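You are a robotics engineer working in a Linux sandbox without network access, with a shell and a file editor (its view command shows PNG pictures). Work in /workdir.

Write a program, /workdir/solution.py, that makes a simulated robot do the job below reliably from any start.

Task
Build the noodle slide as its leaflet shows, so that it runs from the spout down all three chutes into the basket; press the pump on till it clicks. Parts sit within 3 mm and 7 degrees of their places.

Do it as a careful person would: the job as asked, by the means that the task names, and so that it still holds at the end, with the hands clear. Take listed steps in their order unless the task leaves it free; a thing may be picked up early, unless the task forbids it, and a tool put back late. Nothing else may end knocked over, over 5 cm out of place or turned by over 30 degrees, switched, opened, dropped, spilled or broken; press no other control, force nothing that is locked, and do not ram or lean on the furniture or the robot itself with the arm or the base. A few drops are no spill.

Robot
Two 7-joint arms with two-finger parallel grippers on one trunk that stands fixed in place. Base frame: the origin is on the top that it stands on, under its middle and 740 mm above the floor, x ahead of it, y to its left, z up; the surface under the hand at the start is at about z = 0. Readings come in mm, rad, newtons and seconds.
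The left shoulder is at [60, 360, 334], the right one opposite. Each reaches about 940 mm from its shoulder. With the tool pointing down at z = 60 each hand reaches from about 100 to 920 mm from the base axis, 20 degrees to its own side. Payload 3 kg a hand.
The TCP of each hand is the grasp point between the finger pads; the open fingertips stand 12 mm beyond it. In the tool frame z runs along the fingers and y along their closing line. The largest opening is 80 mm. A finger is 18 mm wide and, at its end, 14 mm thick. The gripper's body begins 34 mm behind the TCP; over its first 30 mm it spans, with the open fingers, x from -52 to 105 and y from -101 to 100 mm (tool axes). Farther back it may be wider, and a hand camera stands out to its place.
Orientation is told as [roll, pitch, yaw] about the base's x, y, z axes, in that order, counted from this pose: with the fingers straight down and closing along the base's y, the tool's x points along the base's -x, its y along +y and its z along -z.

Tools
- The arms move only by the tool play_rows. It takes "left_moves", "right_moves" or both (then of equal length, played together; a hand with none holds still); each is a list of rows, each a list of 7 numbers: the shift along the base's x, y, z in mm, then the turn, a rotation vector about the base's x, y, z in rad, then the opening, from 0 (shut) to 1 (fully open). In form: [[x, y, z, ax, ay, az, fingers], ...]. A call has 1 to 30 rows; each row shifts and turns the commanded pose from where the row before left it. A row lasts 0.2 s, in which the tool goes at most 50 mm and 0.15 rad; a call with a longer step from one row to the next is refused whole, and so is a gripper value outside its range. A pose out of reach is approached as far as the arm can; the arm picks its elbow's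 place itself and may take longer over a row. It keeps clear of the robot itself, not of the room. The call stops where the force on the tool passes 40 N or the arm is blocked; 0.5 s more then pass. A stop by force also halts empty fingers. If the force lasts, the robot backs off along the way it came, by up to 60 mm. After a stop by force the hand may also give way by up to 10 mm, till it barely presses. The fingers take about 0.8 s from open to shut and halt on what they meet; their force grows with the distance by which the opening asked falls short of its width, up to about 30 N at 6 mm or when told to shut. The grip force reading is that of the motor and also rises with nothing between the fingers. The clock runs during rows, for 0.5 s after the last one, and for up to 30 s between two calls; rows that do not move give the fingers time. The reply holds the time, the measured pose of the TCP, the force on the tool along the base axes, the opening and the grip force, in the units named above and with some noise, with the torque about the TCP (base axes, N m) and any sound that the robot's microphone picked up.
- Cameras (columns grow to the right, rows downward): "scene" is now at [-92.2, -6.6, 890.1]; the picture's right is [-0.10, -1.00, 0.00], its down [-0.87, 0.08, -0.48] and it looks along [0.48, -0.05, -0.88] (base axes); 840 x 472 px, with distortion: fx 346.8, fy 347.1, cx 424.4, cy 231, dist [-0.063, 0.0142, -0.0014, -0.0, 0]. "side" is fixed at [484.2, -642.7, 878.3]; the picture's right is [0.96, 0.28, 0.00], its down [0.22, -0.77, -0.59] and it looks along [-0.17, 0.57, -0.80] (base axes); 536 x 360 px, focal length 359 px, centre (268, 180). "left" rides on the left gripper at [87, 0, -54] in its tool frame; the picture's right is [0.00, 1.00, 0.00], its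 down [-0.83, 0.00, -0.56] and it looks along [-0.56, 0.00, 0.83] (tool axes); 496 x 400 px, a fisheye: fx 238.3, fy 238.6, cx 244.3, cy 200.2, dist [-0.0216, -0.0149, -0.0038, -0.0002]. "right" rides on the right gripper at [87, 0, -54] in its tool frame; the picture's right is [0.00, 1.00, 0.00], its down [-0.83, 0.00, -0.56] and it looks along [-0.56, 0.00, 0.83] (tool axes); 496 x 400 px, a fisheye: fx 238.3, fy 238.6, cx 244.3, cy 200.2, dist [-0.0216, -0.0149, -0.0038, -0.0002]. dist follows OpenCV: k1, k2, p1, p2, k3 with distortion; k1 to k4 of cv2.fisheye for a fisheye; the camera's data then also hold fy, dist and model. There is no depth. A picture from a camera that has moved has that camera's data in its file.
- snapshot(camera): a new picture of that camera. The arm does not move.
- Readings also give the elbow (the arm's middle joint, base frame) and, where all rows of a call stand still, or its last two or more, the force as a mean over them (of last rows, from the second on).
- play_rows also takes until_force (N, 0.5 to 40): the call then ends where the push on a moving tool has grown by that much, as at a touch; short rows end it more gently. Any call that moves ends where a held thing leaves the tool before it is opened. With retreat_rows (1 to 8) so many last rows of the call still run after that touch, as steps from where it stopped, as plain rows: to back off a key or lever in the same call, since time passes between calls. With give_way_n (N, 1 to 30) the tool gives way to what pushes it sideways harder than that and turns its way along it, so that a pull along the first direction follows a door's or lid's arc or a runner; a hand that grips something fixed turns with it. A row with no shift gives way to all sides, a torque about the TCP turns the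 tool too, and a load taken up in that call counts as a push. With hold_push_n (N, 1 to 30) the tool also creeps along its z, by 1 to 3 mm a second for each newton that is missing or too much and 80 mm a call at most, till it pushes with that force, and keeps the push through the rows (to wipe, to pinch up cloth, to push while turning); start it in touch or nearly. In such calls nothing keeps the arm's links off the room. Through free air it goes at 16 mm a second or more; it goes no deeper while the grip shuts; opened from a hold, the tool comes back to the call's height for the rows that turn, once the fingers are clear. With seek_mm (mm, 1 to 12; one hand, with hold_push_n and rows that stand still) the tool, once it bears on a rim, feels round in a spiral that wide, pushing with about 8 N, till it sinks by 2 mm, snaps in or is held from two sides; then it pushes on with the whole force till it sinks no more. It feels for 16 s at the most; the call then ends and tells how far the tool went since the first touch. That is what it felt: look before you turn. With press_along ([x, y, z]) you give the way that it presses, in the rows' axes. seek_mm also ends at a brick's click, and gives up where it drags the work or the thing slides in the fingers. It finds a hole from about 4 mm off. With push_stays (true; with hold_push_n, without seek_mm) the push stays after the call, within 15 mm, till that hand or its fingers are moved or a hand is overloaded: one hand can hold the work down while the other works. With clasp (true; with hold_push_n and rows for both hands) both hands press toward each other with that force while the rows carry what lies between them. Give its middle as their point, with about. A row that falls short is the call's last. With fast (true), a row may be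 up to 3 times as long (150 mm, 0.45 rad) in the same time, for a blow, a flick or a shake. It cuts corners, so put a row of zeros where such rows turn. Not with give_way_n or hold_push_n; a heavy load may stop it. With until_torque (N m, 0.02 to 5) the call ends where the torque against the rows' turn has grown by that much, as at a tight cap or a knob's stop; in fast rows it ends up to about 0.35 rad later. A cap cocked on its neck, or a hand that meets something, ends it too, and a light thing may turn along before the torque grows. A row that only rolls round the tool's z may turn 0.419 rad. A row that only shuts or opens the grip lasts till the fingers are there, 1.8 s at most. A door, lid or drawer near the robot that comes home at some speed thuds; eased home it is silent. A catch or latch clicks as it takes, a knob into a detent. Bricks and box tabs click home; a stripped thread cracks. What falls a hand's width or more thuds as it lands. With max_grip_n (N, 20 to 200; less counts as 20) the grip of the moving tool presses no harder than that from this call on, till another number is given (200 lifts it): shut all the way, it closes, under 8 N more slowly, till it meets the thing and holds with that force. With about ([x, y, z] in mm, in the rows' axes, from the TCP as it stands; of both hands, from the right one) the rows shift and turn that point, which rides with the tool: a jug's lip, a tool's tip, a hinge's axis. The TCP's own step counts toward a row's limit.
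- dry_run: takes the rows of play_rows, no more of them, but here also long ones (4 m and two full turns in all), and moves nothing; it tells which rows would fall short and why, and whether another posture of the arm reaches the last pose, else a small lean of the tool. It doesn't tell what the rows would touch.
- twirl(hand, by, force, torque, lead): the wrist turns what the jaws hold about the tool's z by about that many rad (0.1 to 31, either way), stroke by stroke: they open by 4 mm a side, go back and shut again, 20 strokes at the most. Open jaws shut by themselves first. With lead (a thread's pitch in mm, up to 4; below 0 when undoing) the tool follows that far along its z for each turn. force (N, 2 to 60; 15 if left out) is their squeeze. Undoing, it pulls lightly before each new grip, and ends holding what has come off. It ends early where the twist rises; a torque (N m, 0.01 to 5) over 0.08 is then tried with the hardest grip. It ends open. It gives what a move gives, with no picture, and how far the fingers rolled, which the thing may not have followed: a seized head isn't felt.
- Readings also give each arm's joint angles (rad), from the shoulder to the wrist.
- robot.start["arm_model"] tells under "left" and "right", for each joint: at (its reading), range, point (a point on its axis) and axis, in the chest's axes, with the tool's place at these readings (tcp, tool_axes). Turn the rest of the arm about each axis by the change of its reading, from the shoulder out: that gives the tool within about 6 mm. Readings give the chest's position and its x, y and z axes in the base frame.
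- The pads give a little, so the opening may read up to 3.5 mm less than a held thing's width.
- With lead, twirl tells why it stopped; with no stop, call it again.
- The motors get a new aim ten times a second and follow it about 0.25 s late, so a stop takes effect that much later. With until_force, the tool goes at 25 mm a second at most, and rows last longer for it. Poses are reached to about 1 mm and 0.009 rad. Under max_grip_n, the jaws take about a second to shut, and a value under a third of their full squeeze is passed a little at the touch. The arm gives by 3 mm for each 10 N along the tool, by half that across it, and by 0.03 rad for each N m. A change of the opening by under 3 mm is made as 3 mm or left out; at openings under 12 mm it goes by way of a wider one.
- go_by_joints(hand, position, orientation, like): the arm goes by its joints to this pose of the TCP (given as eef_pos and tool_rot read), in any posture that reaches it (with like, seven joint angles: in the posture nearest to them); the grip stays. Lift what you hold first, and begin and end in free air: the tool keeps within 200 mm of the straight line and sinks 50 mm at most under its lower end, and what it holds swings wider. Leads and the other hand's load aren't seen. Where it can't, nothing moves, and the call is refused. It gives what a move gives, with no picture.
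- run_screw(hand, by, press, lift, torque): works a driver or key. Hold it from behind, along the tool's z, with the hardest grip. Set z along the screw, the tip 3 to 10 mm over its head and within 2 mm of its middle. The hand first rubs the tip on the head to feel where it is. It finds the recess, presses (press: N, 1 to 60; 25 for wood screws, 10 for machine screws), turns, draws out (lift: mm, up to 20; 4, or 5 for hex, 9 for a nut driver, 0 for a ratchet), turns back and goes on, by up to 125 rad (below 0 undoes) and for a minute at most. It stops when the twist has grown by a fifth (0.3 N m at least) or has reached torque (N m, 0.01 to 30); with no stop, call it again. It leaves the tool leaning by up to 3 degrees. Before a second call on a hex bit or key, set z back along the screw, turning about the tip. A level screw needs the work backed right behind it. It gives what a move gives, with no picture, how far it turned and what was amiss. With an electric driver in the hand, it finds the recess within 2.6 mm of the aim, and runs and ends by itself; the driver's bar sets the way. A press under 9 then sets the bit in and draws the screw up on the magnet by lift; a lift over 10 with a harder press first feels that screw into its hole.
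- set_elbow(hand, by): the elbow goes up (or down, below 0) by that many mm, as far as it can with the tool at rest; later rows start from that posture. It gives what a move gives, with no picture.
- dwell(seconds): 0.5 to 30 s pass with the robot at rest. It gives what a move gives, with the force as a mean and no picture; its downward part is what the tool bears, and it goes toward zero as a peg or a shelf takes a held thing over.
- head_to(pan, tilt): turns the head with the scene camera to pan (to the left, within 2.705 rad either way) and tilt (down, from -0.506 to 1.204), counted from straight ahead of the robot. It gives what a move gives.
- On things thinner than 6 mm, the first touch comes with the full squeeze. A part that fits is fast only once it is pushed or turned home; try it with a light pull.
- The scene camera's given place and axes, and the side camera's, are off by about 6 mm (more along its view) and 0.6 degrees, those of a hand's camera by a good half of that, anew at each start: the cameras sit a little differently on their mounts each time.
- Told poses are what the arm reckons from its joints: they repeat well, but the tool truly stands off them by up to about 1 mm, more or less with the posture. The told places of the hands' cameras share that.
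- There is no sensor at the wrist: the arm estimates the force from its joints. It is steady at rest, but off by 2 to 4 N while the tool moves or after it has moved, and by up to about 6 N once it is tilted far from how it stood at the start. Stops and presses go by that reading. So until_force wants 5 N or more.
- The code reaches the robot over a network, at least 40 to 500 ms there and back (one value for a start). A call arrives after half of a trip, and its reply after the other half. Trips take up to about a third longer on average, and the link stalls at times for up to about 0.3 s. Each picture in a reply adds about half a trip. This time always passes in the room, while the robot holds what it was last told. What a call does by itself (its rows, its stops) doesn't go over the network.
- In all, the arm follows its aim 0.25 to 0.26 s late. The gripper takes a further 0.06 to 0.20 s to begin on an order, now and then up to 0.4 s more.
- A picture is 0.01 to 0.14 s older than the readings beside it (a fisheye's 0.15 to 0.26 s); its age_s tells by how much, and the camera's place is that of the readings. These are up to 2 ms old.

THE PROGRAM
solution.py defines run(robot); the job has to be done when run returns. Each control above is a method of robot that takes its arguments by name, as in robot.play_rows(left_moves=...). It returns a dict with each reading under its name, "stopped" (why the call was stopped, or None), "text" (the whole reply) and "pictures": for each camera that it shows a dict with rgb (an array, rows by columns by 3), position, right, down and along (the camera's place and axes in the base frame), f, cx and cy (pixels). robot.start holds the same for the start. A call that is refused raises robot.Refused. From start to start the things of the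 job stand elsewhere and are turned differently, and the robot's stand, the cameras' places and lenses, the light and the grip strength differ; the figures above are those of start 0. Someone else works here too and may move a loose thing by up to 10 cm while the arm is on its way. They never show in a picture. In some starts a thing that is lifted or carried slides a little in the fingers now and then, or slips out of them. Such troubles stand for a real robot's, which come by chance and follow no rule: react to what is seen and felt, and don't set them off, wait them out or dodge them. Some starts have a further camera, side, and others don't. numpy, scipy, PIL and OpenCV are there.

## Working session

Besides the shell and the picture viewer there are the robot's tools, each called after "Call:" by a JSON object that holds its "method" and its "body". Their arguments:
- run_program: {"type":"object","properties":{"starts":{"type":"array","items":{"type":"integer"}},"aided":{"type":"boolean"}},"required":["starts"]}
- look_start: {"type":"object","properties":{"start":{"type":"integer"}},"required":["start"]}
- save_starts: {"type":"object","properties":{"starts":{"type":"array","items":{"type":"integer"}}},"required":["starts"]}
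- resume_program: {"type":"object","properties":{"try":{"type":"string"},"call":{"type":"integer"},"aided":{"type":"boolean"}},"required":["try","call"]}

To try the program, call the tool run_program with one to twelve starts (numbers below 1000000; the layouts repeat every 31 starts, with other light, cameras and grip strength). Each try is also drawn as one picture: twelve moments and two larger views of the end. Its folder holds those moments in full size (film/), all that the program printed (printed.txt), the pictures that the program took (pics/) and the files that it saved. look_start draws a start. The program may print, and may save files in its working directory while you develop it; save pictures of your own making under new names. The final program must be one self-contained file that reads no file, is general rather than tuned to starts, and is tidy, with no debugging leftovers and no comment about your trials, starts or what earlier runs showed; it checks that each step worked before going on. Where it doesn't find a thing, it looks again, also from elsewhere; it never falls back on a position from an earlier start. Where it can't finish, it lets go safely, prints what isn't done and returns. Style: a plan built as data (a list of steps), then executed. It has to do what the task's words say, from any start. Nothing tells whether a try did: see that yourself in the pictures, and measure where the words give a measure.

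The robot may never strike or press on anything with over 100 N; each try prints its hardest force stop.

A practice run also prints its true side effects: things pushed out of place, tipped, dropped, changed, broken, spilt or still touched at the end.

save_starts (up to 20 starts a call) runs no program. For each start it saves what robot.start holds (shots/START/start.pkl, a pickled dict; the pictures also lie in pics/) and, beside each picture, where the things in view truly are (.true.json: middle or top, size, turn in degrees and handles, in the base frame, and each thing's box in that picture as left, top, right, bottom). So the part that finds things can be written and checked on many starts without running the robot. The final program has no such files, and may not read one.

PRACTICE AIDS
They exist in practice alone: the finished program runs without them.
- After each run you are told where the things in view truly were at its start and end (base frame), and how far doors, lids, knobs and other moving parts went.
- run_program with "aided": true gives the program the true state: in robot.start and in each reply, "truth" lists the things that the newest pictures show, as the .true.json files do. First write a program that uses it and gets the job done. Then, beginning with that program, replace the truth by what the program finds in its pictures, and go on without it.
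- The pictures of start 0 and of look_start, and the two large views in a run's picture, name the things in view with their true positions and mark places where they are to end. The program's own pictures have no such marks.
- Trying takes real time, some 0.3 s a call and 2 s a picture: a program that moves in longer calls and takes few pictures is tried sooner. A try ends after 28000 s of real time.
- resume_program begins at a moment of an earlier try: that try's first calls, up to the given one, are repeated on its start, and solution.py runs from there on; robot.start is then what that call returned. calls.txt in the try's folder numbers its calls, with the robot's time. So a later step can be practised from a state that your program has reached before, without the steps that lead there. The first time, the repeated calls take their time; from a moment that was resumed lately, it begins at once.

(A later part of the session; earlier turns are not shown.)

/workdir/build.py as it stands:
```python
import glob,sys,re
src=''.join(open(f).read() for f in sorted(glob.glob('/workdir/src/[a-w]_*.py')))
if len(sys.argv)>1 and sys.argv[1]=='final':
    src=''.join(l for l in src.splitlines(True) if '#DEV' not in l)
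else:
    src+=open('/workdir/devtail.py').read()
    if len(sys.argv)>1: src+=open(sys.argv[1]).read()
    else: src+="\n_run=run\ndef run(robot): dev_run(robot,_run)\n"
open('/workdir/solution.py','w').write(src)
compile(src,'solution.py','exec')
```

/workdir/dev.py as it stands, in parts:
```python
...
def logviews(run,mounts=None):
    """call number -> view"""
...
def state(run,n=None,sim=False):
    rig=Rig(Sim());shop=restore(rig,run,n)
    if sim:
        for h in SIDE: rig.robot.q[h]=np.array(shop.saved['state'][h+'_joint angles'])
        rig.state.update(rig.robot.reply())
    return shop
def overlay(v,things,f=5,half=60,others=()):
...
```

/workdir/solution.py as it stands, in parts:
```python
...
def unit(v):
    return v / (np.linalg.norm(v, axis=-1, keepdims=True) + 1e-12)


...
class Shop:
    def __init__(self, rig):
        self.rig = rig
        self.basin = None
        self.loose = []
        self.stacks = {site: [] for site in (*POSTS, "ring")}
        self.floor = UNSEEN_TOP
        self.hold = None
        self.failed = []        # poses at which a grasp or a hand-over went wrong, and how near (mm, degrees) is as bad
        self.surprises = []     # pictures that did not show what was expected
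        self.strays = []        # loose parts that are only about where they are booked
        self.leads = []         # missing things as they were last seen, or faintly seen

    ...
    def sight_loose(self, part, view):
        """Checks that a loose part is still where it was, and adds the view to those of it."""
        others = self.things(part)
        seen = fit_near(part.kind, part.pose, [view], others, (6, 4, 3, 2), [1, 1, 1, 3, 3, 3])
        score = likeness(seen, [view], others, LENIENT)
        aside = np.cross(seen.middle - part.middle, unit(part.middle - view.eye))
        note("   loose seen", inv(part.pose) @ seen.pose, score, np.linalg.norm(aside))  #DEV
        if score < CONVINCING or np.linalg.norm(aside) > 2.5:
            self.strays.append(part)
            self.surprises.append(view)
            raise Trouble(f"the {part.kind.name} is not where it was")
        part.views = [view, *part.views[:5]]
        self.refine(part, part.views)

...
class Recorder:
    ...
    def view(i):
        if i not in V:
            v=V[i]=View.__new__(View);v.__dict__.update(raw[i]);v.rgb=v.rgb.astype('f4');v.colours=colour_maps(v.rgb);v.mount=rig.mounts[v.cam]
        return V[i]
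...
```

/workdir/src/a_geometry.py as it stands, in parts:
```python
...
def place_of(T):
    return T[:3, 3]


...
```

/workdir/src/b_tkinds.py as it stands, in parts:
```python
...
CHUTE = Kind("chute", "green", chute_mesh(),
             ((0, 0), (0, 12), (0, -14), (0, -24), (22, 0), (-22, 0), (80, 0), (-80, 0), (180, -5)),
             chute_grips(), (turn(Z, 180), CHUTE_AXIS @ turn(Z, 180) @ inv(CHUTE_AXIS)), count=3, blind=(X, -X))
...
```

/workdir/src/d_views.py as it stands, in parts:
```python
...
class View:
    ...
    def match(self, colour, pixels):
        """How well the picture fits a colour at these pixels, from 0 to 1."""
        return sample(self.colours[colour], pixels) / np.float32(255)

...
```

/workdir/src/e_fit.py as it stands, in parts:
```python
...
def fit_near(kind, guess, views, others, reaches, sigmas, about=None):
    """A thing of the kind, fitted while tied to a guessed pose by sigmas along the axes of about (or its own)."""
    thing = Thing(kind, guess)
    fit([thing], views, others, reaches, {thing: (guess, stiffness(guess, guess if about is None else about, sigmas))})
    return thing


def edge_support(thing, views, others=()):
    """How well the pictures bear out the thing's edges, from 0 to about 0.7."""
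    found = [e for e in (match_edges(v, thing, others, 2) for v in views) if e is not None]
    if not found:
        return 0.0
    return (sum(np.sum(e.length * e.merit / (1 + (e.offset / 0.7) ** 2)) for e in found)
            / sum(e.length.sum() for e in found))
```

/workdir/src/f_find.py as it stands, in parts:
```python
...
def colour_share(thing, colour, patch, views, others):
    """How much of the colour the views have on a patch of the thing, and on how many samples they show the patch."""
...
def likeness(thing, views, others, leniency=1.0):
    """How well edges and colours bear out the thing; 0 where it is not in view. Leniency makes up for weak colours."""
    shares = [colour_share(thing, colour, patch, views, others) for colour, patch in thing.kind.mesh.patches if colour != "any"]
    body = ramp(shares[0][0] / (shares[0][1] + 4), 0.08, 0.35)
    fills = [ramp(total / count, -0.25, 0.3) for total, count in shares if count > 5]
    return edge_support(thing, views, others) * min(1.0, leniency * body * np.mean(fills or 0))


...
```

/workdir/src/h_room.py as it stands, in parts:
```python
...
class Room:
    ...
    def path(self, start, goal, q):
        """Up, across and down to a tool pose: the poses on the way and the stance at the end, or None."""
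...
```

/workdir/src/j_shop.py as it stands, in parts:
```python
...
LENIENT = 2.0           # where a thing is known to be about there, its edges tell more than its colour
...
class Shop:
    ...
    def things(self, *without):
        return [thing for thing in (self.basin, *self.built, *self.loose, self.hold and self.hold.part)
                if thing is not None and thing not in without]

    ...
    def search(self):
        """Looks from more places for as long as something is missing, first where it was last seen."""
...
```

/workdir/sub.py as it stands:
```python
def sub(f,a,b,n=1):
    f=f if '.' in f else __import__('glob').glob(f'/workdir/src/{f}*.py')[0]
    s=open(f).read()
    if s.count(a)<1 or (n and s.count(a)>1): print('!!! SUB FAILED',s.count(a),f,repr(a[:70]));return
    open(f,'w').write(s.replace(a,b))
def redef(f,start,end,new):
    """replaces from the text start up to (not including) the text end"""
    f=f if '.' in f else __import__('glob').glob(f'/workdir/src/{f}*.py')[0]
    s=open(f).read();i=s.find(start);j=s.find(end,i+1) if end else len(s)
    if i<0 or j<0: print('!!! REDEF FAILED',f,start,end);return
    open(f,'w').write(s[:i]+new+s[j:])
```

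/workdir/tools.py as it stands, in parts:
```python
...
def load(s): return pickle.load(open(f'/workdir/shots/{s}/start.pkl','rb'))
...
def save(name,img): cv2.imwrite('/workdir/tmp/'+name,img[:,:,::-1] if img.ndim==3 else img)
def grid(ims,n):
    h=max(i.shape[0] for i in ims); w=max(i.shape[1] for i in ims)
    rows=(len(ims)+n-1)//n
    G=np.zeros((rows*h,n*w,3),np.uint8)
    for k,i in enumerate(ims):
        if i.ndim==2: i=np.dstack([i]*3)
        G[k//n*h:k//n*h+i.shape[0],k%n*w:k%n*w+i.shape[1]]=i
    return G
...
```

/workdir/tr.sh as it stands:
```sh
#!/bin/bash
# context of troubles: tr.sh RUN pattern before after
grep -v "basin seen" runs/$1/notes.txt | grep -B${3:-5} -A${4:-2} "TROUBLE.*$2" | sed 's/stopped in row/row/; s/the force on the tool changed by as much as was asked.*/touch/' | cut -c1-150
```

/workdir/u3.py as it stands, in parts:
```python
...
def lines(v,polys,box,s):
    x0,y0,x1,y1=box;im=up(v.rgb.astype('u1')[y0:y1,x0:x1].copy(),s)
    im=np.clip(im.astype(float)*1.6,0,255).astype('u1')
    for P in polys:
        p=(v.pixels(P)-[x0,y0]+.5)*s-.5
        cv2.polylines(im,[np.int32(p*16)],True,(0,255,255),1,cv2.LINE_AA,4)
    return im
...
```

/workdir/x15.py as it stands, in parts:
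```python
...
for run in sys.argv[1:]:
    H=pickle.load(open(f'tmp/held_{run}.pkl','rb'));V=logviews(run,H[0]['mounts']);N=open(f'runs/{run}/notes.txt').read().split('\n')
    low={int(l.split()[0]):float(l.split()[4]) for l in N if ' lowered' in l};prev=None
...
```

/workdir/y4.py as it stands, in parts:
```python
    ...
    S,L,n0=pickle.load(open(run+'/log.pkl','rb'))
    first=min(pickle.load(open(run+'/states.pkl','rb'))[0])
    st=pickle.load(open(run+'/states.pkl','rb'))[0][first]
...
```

```bash
cd /workdir && ./tr.sh 032_start153 "did not get hold" 5 6; echo; ./tr.sh 032_start154 "joint is not where" 3 2; echo; ./tr.sh 032_start156 "is not where" 3 2; tail -3 runs/032_start157/printed.txt | cut -c1-300
```

```text
68 STEP fit dish (red post) 0
68 pick left (352.0 -234.5 7.9 y109.6 t0.0) (352.0 -234.5 43.4 y-25.4 t0.0) 0.00
74    loose seen <-0.1 -1.6 -2.3|-1.3 -2.7 0.5> 0.38 0.31
74 dish (352.1 -234.5 7.8 y109.4 t0.0) 0.34 6
77    gripped dish 0.00 53.60 <0.1 0.3 0.4|-0.0 -0.2 -0.0> [0.6 -1.5 -0.8] 
79 TROUBLE the fingers did not get hold of the dish
92 dish (368.4 -314.4 7.9 y0.7 t0.0) 0.38 4
92 STEP fit dish (red post) 0
92 pick left (368.4 -314.4 7.9 y0.7 t0.0) (368.4 -314.4 43.4 y15.7 t0.0) 0.00
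94    loose seen <1.3 0.1 -1.0|-1.4 0.9 -0.8> 0.39 0.96
94 dish (369.2 -313.9 8.0 y-2.4 t0.0) 0.34 5
97    gripped dish 51.60 53.60 <0.3 -1.0 -0.2|-0.4 -0.1 0.1> [0.7 -0.7 0.6] 

236 STEP fit joint (second green post) 1
236 pick left (198.8 -392.5 8.0 y53.5 t0.0) (199.8 -392.1 43.2 y-156.5 t30.0) 30.00
240    loose seen <-0.0 0.1 0.0|-0.9 -2.0 -1.1> 0.00 0.52
240 TROUBLE the joint is not where it was
257 faint joint (407.3 43.5 17.5 y74.0 t109.4) 0.62 0
257 joint (417.9 -65.2 39.7 y36.2 t93.5) 0.33 2
--
257 effort joint 1
257 pick left (417.9 -65.2 39.7 y36.2 t93.5) (424.1 -57.8 41.0 y-126.9 t15.4) 90.00
259    loose seen <0.4 -0.0 0.6|0.4 -0.8 0.2> 0.00 0.52
259 TROUBLE the joint is not where it was
270 joint (282.2 -369.7 8.0 y46.6 t0.0) 0.50 3
270 STEP fit joint (second green post) 1

91 effort pump 4
91 pick right (402.7 -241.8 28.6 y-134.4 t90.0) (373.8 -272.3 30.3 y46.6 t30.0) 60.00
94    loose seen <0.4 -3.6 -0.7|0.5 -0.0 1.6> 0.30 3.87
94 TROUBLE the pump is not where it was
109 pump (400.3 -238.3 28.0 y-123.8 t89.8) 0.33 5
109 STEP fit pump (black post) 0
--
325 effort joint 1
325 pick left (268.6 -191.2 23.6 y-90.2 t89.8) (270.7 -200.5 25.6 y102.6 t0.2) 90.00
328    loose seen <-0.1 0.2 -0.2|0.0 0.1 -0.2> 0.00 0.26
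328 TROUBLE the joint is not where it was
342 joint (304.3 -220.9 23.5 y-85.5 t90.0) 0.30 4
342 STEP fit joint (third green post) 1
--
428 STEP fit riser (black post) 1
428 pick right (465.3 -305.2 8.1 y-0.4 t0.0) (465.3 -305.1 141.6 y-0.4 t0.0) 0.00
433    loose seen <0.0 0.1 0.2|-0.3 0.2 -0.4> 0.02 0.65
433 TROUBLE the riser is not where it was
445 riser (496.2 -343.7 8.1 y-3.0 t0.0) 0.28 5
445 STEP fit riser (black post) 1
The slide is built.
calls 361 pics 80 cpu 94 clock [730.2]
```

```bash
cd /workdir && export OMP_NUM_THREADS=1 && cat > y5.py <<'E'
from dev import *
run='032_start181'
shop=state(run,347);V=logviews(run,shop.rig.mounts)
part=[p for p in shop.loose if p.kind is CHUTE][0]
ims=[]
for c in (351,405,423):
    v=V[c];others=shop.things(part)
    seen=fit_near(part.kind,part.pose,[v],others,(6,4,3,2),[1,1,1,3,3,3])
    print(c,edge_support(seen,[v],others),[colour_share(seen,col,p,[v],others) for col,p in seen.kind.mesh.patches],likeness(seen,[v],others,LENIENT))
    ims.append(overlay(v,[seen],2,130,others))
save('a.png',grid(ims,3))
E
python y5.py; cat src/d_colours.py
```

```text
351 0.32064692004032513 [(np.float32(3.3960788), np.int64(26)), (np.float32(7.890196), np.int64(19)), (np.float32(24.047058), np.int64(27))] 0.07076605082467252
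405 0.3173962028851942 [(np.float32(3.9333334), np.int64(25)), (np.float32(11.247059), np.int64(21)), (np.float32(24.662745), np.int64(27))] 0.11948666627102353
423 0.31559457696517734 [(np.float32(4.8705883), np.int64(22)), (np.float32(11.054902), np.int64(21)), (np.float32(22.34902), np.int64(25))] 0.23895621470770584


# ---------------------------------------------------------------------------
# Pictures
# ---------------------------------------------------------------------------

def ramp(value, low, high):
    return np.clip((value - low) / (high - low), 0, 1)


def colour_maps(rgb):
    """How well each pixel fits each colour, up to 255. The wooden top in the picture sets the white balance."""
    r, g, b = np.moveaxis(np.log(cv2.GaussianBlur(rgb, (0, 0), 0.6) + 8), -1, 0)
    red, blue = r - g, b - g
    wood = (red > 0.08) & (red < 0.5) & (blue < -0.22) & (blue > -0.55)
    light = g - np.median(g[g > 3])
    if wood.mean() > 0.05:
        red = red - np.clip(np.median(red[wood]) - 0.235, -0.08, 0.08)
        blue = blue - np.clip(np.median(blue[wood]) + 0.35, -0.08, 0.08)
        light = g - np.median(g[wood])
    cool, orange = blue - red, red + 0.3 * blue
    green = ramp(red + 0.5 * blue, -0.08, -0.18) * ramp(red, 0.13, 0.05) * ramp(blue, -0.1, -0.25)
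    neutral = ramp(cool, 0.2, 0.05) * (1 - green)
    scarlet = ramp(red, 0.42, 0.6)
    ringed = ndimage.binary_fill_holes(cv2.dilate(np.uint8(red > 0.42), np.ones((3, 3))))
    maps = {"green": green,
            "pale": green * ramp(red, -0.25, -0.1),
            "blue": ramp(cool, 0.05, 0.35) * ramp(blue, -0.05, 0.08),
            "red": np.maximum(scarlet, cv2.erode(np.float32(ringed), np.ones((5, 5)))),
            "yellow": ramp(blue, -0.55, -0.75) * ramp(orange, 0.04, -0.02) * ramp(red, 0.05, 0.12),
            "straw": ramp(blue, -0.42, -0.52) * ramp(orange, -0.02, 0.03) * ramp(red, 0.5, 0.42),
            "dark": neutral * ramp(cool, -0.45, -0.3) * ramp(light, 0.2, -0.15),
            "white": neutral * ramp(cool, -0.52, -0.32) * ramp(light, -0.3, 0.0),
            "any": np.zeros_like(red)}
    return {colour: np.uint8(np.round(255 * match)) for colour, match in maps.items()}
```

View /workdir/tmp/a.png

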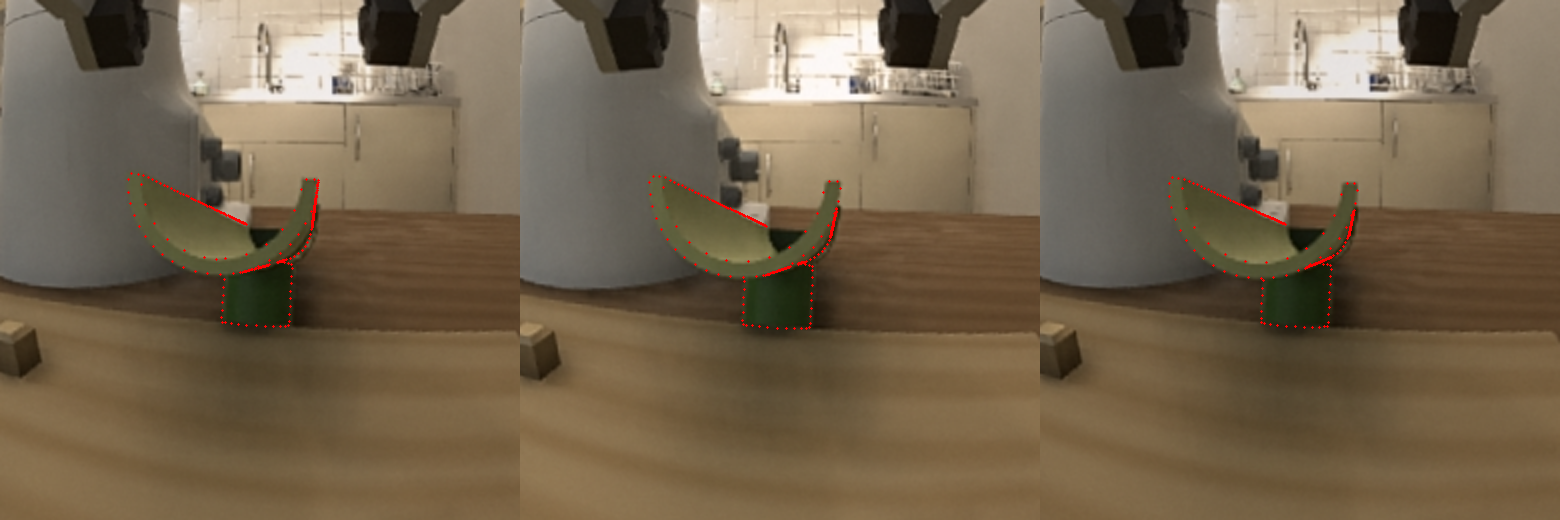

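```bash
cd /workdir && export OMP_NUM_THREADS=1 OPENBLAS_NUM_THREADS=1 && cat > y6.py <<'E'
from dev import *
import re
for run in sorted(glob.glob('/workdir/runs/03[012]_start*')+glob.glob('/workdir/runs/02[5-8]_start*')):
    if not os.path.exists(run+'/notes.txt'): continue
    name=run.split('/')[-1];lines=open(run+'/notes.txt').read().splitlines();V=None
    for i,l in enumerate(lines):
        m=re.match(r'(\d+)\s+loose seen <.*> (\S+) (\S+)',l)
        if not m or float(m[2])>=0.2: continue
        c=int(m[1]);pick=[x for x in lines[:i] if ' pick ' in x][-1];xyz=np.array(re.search(r'\((\S+) (\S+) (\S+)',pick).groups(),float)
        try:
            S=pickle.load(open(run+'/states.pkl','rb'))[0];n=max(k for k in S if k<=c);shop=state(name,n)
            V=V or logviews(name,shop.rig.mounts)
            part=min((p for p in shop.loose),key=lambda p:np.linalg.norm(place_of(p.pose)-xyz));v=V[c];others=shop.things(part)
        except Exception as e: print(name,c,'skip',repr(e)[:40]);continue
        seen=fit_near(part.kind,part.pose,[v],others,(6,4,3,2),[1,1,1,3,3,3])
        nxt=[x for x in lines[i+1:] if re.match(r'\d+ '+part.kind.name+r' \(',x)]
        d=np.linalg.norm(np.array(re.search(r'\((\S+) (\S+) (\S+)',nxt[0]).groups(),float)-xyz) if nxt else -1
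        print(name,c,part.kind.name,'score',m[2],'edges %.2f'%edge_support(seen,[v],others),'moved %.0f'%d,flush=True)
E
timeout 550 python y6.py
```

```text
028_start124 571 spout score 0.00 edges 0.04 moved 50
028_start127 68 dish score 0.00 edges 0.06 moved 54
028_start132 96 pump score 0.14 edges 0.14 moved 38
028_start132 273 joint score 0.11 edges 0.11 moved 93
028_start134 346 chute score 0.11 edges 0.11 moved 3
028_start134 386 riser score 0.19 edges 0.19 moved 0
030_start137 400 riser score 0.00 edges 0.05 moved 49
030_start139 73 dish score 0.08 edges 0.08 moved 15
030_start140 156 joint score 0.00 edges 0.06 moved 82
030_start140 209 joint score 0.00 edges 0.06 moved 197
030_start140 225 joint score 0.00 edges 0.04 moved 66
030_start140 240 joint score 0.00 edges 0.06 moved 114
030_start140 319 joint score 0.00 edges 0.08 moved 174
030_start140 376 joint score 0.05 edges 0.05 moved 27
030_start140 467 riser score 0.01 edges 0.04 moved 50
030_start141 263 joint score 0.00 edges 0.07 moved 52
030_start141 389 riser score 0.16 edges 0.16 moved 1
030_start142 397 spout score 0.18 edges 0.18 moved 0
030_start143 72 dish score 0.00 edges 0.05 moved 59
031_start146 386 joint score 0.17 edges 0.17 moved 10
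031_start149 81 basket score 0.00 edges 0.04 moved 100
031_start150 368 riser score 0.18 edges 0.18 moved 0
031_start151 398 spout score 0.00 edges 0.05 moved 87
031_start152 321 chute score 0.00 edges 0.04 moved 80
031_start152 353 chute score 0.06 edges 0.06 moved 15
031_start152 392 chute score 0.04 edges 0.04 moved 35
031_start152 432 chute score 0.07 edges 0.07 moved 17
031_start152 446 chute score 0.07 edges 0.07 moved 4
032_start154 240 joint score 0.00 edges 0.06 moved 395
032_start154 259 joint score 0.00 edges 0.06 moved 335
032_start156 328 joint score 0.00 edges 0.03 moved 46
032_start156 433 riser score 0.02 edges 0.06 moved 49
032_start166 377 riser score 0.17 edges 0.17 moved 0
032_start181 295 joint score 0.06 edges 0.06 moved 69
032_start181 333 chute score 0.08 edges 0.28 moved 1
032_start181 351 chute score 0.07 edges 0.32 moved 1
032_start181 369 chute score 0.08 edges 0.31 moved 1
032_start181 387 chute score 0.10 edges 0.33 moved 1
032_start181 405 chute score 0.10 edges 0.31 moved 0
032_start181 479 riser score 0.19 edges 0.19 moved 0
```

```bash
cd /workdir && python - <<'E'
from sub import *
sub('j_shop', """        score = likeness(seen, [view], others, LENIENT)
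        aside = np.cross(seen.middle - part.middle, unit(part.middle - view.eye))
""", """        found_again = any(np.linalg.norm(part.middle - place) < 2 for place in self.doubted)
        score = 1.4 * edge_support(seen, [view], others) if found_again else likeness(seen, [view], others, LENIENT)
        aside = np.cross(seen.middle - part.middle, unit(part.middle - view.eye))
""")
sub('j_shop', """            self.strays.append(part)
            self.surprises.append(view)
""", """            self.strays.append(part)
            self.doubted.append(part.middle)
            self.surprises.append(view)
""")
sub('j_shop', """        self.leads = []         # missing""", """        self.doubted = []       # places at which a close look did not bear a part out
        self.leads = []         # missing""")
E
python build.py; cat src/d_views.py; python build.py final; awk 'length>120' solution.py | wc -l; wc -l solution.py; which pyflakes flake8 pylint 2>/dev/null; python build.py
```

```text
def sample(image, pixels):
    """The image's values at fractional pixels, of any array shape."""
    flat = np.asarray(pixels, np.float32).reshape(-1, 2)
    width = 4096
    padded = np.resize(flat, (len(flat) // width + 1, width, 2)) if len(flat) > width else flat[None]
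    values = cv2.remap(image, padded, None, cv2.INTER_LINEAR, borderMode=cv2.BORDER_REPLICATE)
    return values.reshape(-1, *image.shape[2:])[:len(flat)].reshape(pixels.shape[:-1] + image.shape[2:])


def box_depth(eye, rays, boxes):
    """How far unit rays go till they meet one of the boxes."""
    depth = np.full(len(rays), np.inf)
    for box in boxes:
        reach = (box - eye)[:, None] / (rays + 1e-9)
        enter, leave = reach.min(axis=0).max(axis=1), reach.max(axis=0).min(axis=1)
        depth = np.where((enter < leave) & (enter > 0), np.minimum(depth, enter), depth)
    return depth


def ball_depth(eye, rays, centres, radii):
    """How far unit rays go till they meet one of the balls."""
    offsets = centres - eye
    along = rays @ offsets.T
    inside = radii ** 2 - np.sum(offsets ** 2, axis=1) + along ** 2
    met = (inside > 0) & (along > 0)
    return np.where(met, along - np.sqrt(np.abs(inside)), np.inf).min(axis=1, initial=np.inf)


class View:
    """A picture, where it was taken from, and what the robot itself hides in it."""

    def __init__(self, picture, told, mount, hands, balls, pads):
        self.rgb = np.asarray(picture["rgb"], np.float32)
        self.told, self.mount = told, mount
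        self.hands, self.balls, self.pads = hands, balls, pads
        self.focal = np.array([picture["f"], picture.get("fy", picture["f"])])
        self.centre = np.array([picture["cx"], picture["cy"]]) - 0.5
        self.fisheye = picture.get("model") == "fisheye"
        self.distortion = np.array(picture.get("dist", np.zeros(5)), float)
        self.colours = colour_maps(self.rgb)
        self._robot_depth = None

    @property
    def pose(self):
        return self.told @ self.mount

    @property
    def eye(self):
        return place_of(self.pose)

    def match(self, colour, pixels):
        """How well the picture fits a colour at these pixels, from 0 to 1."""
        return sample(self.colours[colour], pixels) / np.float32(255)

    def pixels(self, points):
        pose = self.pose
        x, y, z = np.moveaxis((points - place_of(pose)) @ pose[:3, :3], -1, 0)
        k = self.distortion
        if self.fisheye:
            r = np.hypot(x, y) + 1e-9
            t = np.arctan2(r, z)
            t2 = np.minimum(t * t, 1.7)
            scale = t * (1 + t2 * (k[0] + t2 * (k[1] + t2 * (k[2] + t2 * k[3])))) / r
            u, v = x * scale, y * scale
        else:
            a, b = x / np.maximum(z, 1.0), y / np.maximum(z, 1.0)
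            r2 = np.minimum(a * a + b * b, 4.0)
            scale = 1 + r2 * (k[0] + r2 * (k[1] + r2 * k[4]))
            u = a * scale + 2 * k[2] * a * b + k[3] * (r2 + 2 * a * a)
            v = b * scale + 2 * k[3] * a * b + k[2] * (r2 + 2 * b * b)
        return np.stack([u, v], axis=-1) * self.focal + self.centre

    def rays(self, pixels):
        """Unit rays through pixels, in the base frame."""
        matrix = np.array([[self.focal[0], 0, self.centre[0]], [0, self.focal[1], self.centre[1]], [0, 0, 1]])
        undistort = cv2.fisheye.undistortPoints if self.fisheye else cv2.undistortPoints
        flat = undistort(np.asarray(pixels, float).reshape(-1, 1, 2), matrix, self.distortion)[:, 0]
        return unit(np.column_stack([flat, np.ones(len(flat))])) @ self.pose[:3, :3].T

    def _depth_of_robot(self):
        height, width = self.rgb.shape[:2]
        grid = np.stack(np.meshgrid(np.arange(0, width, 3), np.arange(0, height, 3)), axis=-1)
        rays = self.rays(grid)
        depth = ball_depth(self.eye, rays, self.balls[:, :3], self.balls[:, 3])
        for tool, boxes in self.hands:
            depth = np.minimum(depth, box_depth(apply(inv(tool), self.eye), rays @ tool[:3, :3], boxes))
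        depth = np.minimum(depth, 1e5).reshape(grid.shape[:2]).astype(np.float32)
        if self.fisheye:
            depth[np.linalg.norm(grid - self.centre, axis=-1) > 1.0 * self.focal[0]] = 0
        depth[[0, -1]] = depth[:, [0, -1]] = 0
        return cv2.erode(depth, np.ones((3, 3)))

    def shows(self, points, pixels):
        """Which points are in the picture and not behind the robot."""
        if self._robot_depth is None:
            self._robot_depth = self._depth_of_robot()
        cell = np.clip(np.round(pixels / 3).astype(int), 0, np.array(self._robot_depth.shape[::-1]) - 1)
        return np.linalg.norm(points - self.eye, axis=-1) < self._robot_depth[cell[..., 1], cell[..., 0]]
26
2491 solution.py
```

```bash
cd /workdir && python build.py final && cp solution.py tmp/final.py && python build.py && cat > y7.py <<'E'
import ast,collections,re
src=open('/workdir/tmp/final.py').read();t=ast.parse(src)
used=collections.Counter()
for n in ast.walk(t):
    if isinstance(n,ast.Name) and isinstance(n.ctx,ast.Load): used[n.id]+=1
    if isinstance(n,ast.Attribute) and isinstance(n.ctx,ast.Load): used[n.attr]+=1
for n in ast.walk(t):
    if isinstance(n,(ast.FunctionDef,ast.ClassDef)) and not used[n.name] and not n.name.startswith('__'): print('def',n.name)
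    if isinstance(n,ast.Attribute) and isinstance(n.ctx,ast.Store) and not used[n.attr]: print('attr',n.attr)
    if isinstance(n,ast.alias) and not used[n.asname or n.name]: print('import',n.name)
for n in t.body:
    if isinstance(n,ast.Assign):
        for m in ast.walk(n):
            if isinstance(m,ast.Name) and isinstance(m.ctx,ast.Store) and not used[m.id]: print('const',m.id)
    if isinstance(n,ast.ClassDef):
        for m in n.body:
            if isinstance(m,ast.AnnAssign) and not used[m.target.id]: print('field',m.target.id)
for f in ast.walk(t):
    if isinstance(f,ast.FunctionDef):
        st={m.id for m in ast.walk(f) if isinstance(m,ast.Name) and isinstance(m.ctx,ast.Store)}|{a.arg for a in f.args.args}
        ld={m.id for m in ast.walk(f) if isinstance(m,ast.Name) and isinstance(m.ctx,ast.Load)}
        if st-ld-{'_','self'}: print('local',f.name,st-ld-{'_','self'})
E
python y7.py; for f in src/*.py; do awk -v f=$f 'length>120 && !/#DEV/ {print f":"NR": "$0}' $f; done
```

```text
def run
def press
def inspect
local inspect {'step'}
src/b_shapes.py:27:                       np.stack([grid[:-1], grid[1:], columns[:, :-1], columns[:, 1:]], axis=2)[:, :last].reshape(-1, 4, 3)]
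src/b_tkinds.py:124:             grips=(Grip(shift(0, 0, 33.5), 53.6, (0, 15, 30)), Grip(shift(0, 0, 5.5), 27.8, (75, 90, 105, 120, 150, 180))))
src/b_tkinds.py:131:                     *(Grip(shift(27, 0, 28.2) @ turn(X, roll), 11.0, STEEP[:3], AWKWARD, False) for roll in range(0, 360, 30))))
src/e_fit.py:124:                 J[:, 6 * k:6 * k + 6] = np.hstack([edges.across, np.cross(edges.points - place_of(thing.pose), edges.across)])
src/e_fit.py:128:                     J[:, 6 * k:6 * k + 6] = -np.hstack([edges.across @ axes, np.cross(edges.points - view.eye, edges.across) @ axes])
src/f_find.py:74:     shares = [colour_share(thing, colour, patch, views, others) for colour, patch in thing.kind.mesh.patches if colour != "any"]
src/f_find.py:140:     scores = [flat[index + a].mean(axis=1) - flat[index + b].mean(axis=1) for a, b in zip(on @ strides, beside @ strides)]
src/f_find.py:188:         if scores.max(initial=0) < 0.12 or sum(score > CERTAIN and len(thing.views) > 2 for score, thing in found) == wanted:
src/g_rig.py:91:             return not self.call("go_by_joints", hand=hand, position=place_of(goal).tolist(), orientation=angles.tolist(),
src/h_room.py:39:         self.bodies = np.concatenate([self.arm.trunk, far_arm.trunk, np.column_stack([self.far_balls, far_arm.ball_radius])])
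src/h_room.py:85:         """Up to a height, if need be slanting inwards or off the shoulder: the poses and the angles at the top, or None."""
src/i_plan.py:93:                 if len(within) > 8 and np.ptp(within) > max(4, np.ptp(around) - 2) and np.ptp(around) < MAX_OPENING - 12:
src/i_plan.py:185:                 cost = grasp.cost + tilt / 15 + slant / 20 + short / 3 + (grasp.lean / 15 if grasp.lean < 55 and not rough else 0)
src/i_plan.py:217:                    for option in self.seatings(stance.hand, grasp, effort.lean) if not self.dead_ends.get(id(option.seat))]
src/i_plan.py:221:             if way and room.arm.follow(way[1].q, [tool, backed(tool, STAND_OFF)]) is not None and self.leads_on(option.seat):
src/i_plan.py:228:         leaving = Cloud(np.concatenate([apply(backed(grasp.tool, d), hand_skin(round(grasp.opening))) for d in (0, 25)]))
src/i_plan.py:276:             if self.has_failed(meeting) or not all(self.rooms[s.hand].is_clear(s, [s.tool], FAR - 1) for s in (giving, taking)):
src/i_plan.py:304:         picks = sorted((pick for hand in SIDE for pick in self.picks(hand, effort.fine, effort.rough)), key=lambda pick: pick.cost)
src/j_shop.py:136:                            for x in (280, 340, 400, 460, 570, 610) for y in (240, 300, 360, 420) for side in SIDE.values()])
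src/j_shop.py:311:         close = nearest_views([v for v in views if not hidden_by(others, v.eye, thing.middle[None])[0]], thing.middle, 4)
src/j_shop.py:391:             straight = Thing(part.kind, upright(*middle[:2], level, yaw_of(part.pose)) @ shift(*-part.kind.mesh.middle[:2], 0))
src/j_shop.py:442:         return self.rig.asked[self.hold.hand] == 0 and self.rig.width(self.hold.hand) > max(1.0, self.hold.grasp.width / 3)
src/k_work.py:35:         yield from itertools.product(ASIDE, [Planner(shop, part, part.pose, shop.spots(part, part.pose), seats) for part in parts])
src/k_work.py:38:             yield from itertools.product(ANYHOW, [Planner(shop, part, part.pose, shop.spots(part, part.pose), clearing=True)])
src/k_work.py:143:             options = [(cost, tool, q) for tool in tools for cost, q in room.postures(tool, stance.opening, stance.q)[:1]]
src/k_work.py:149:                 if not part.kind.hides_socket or (seen and settle_peg(Thing(part.kind, part.pose), views, []) > CONVINCING):
```

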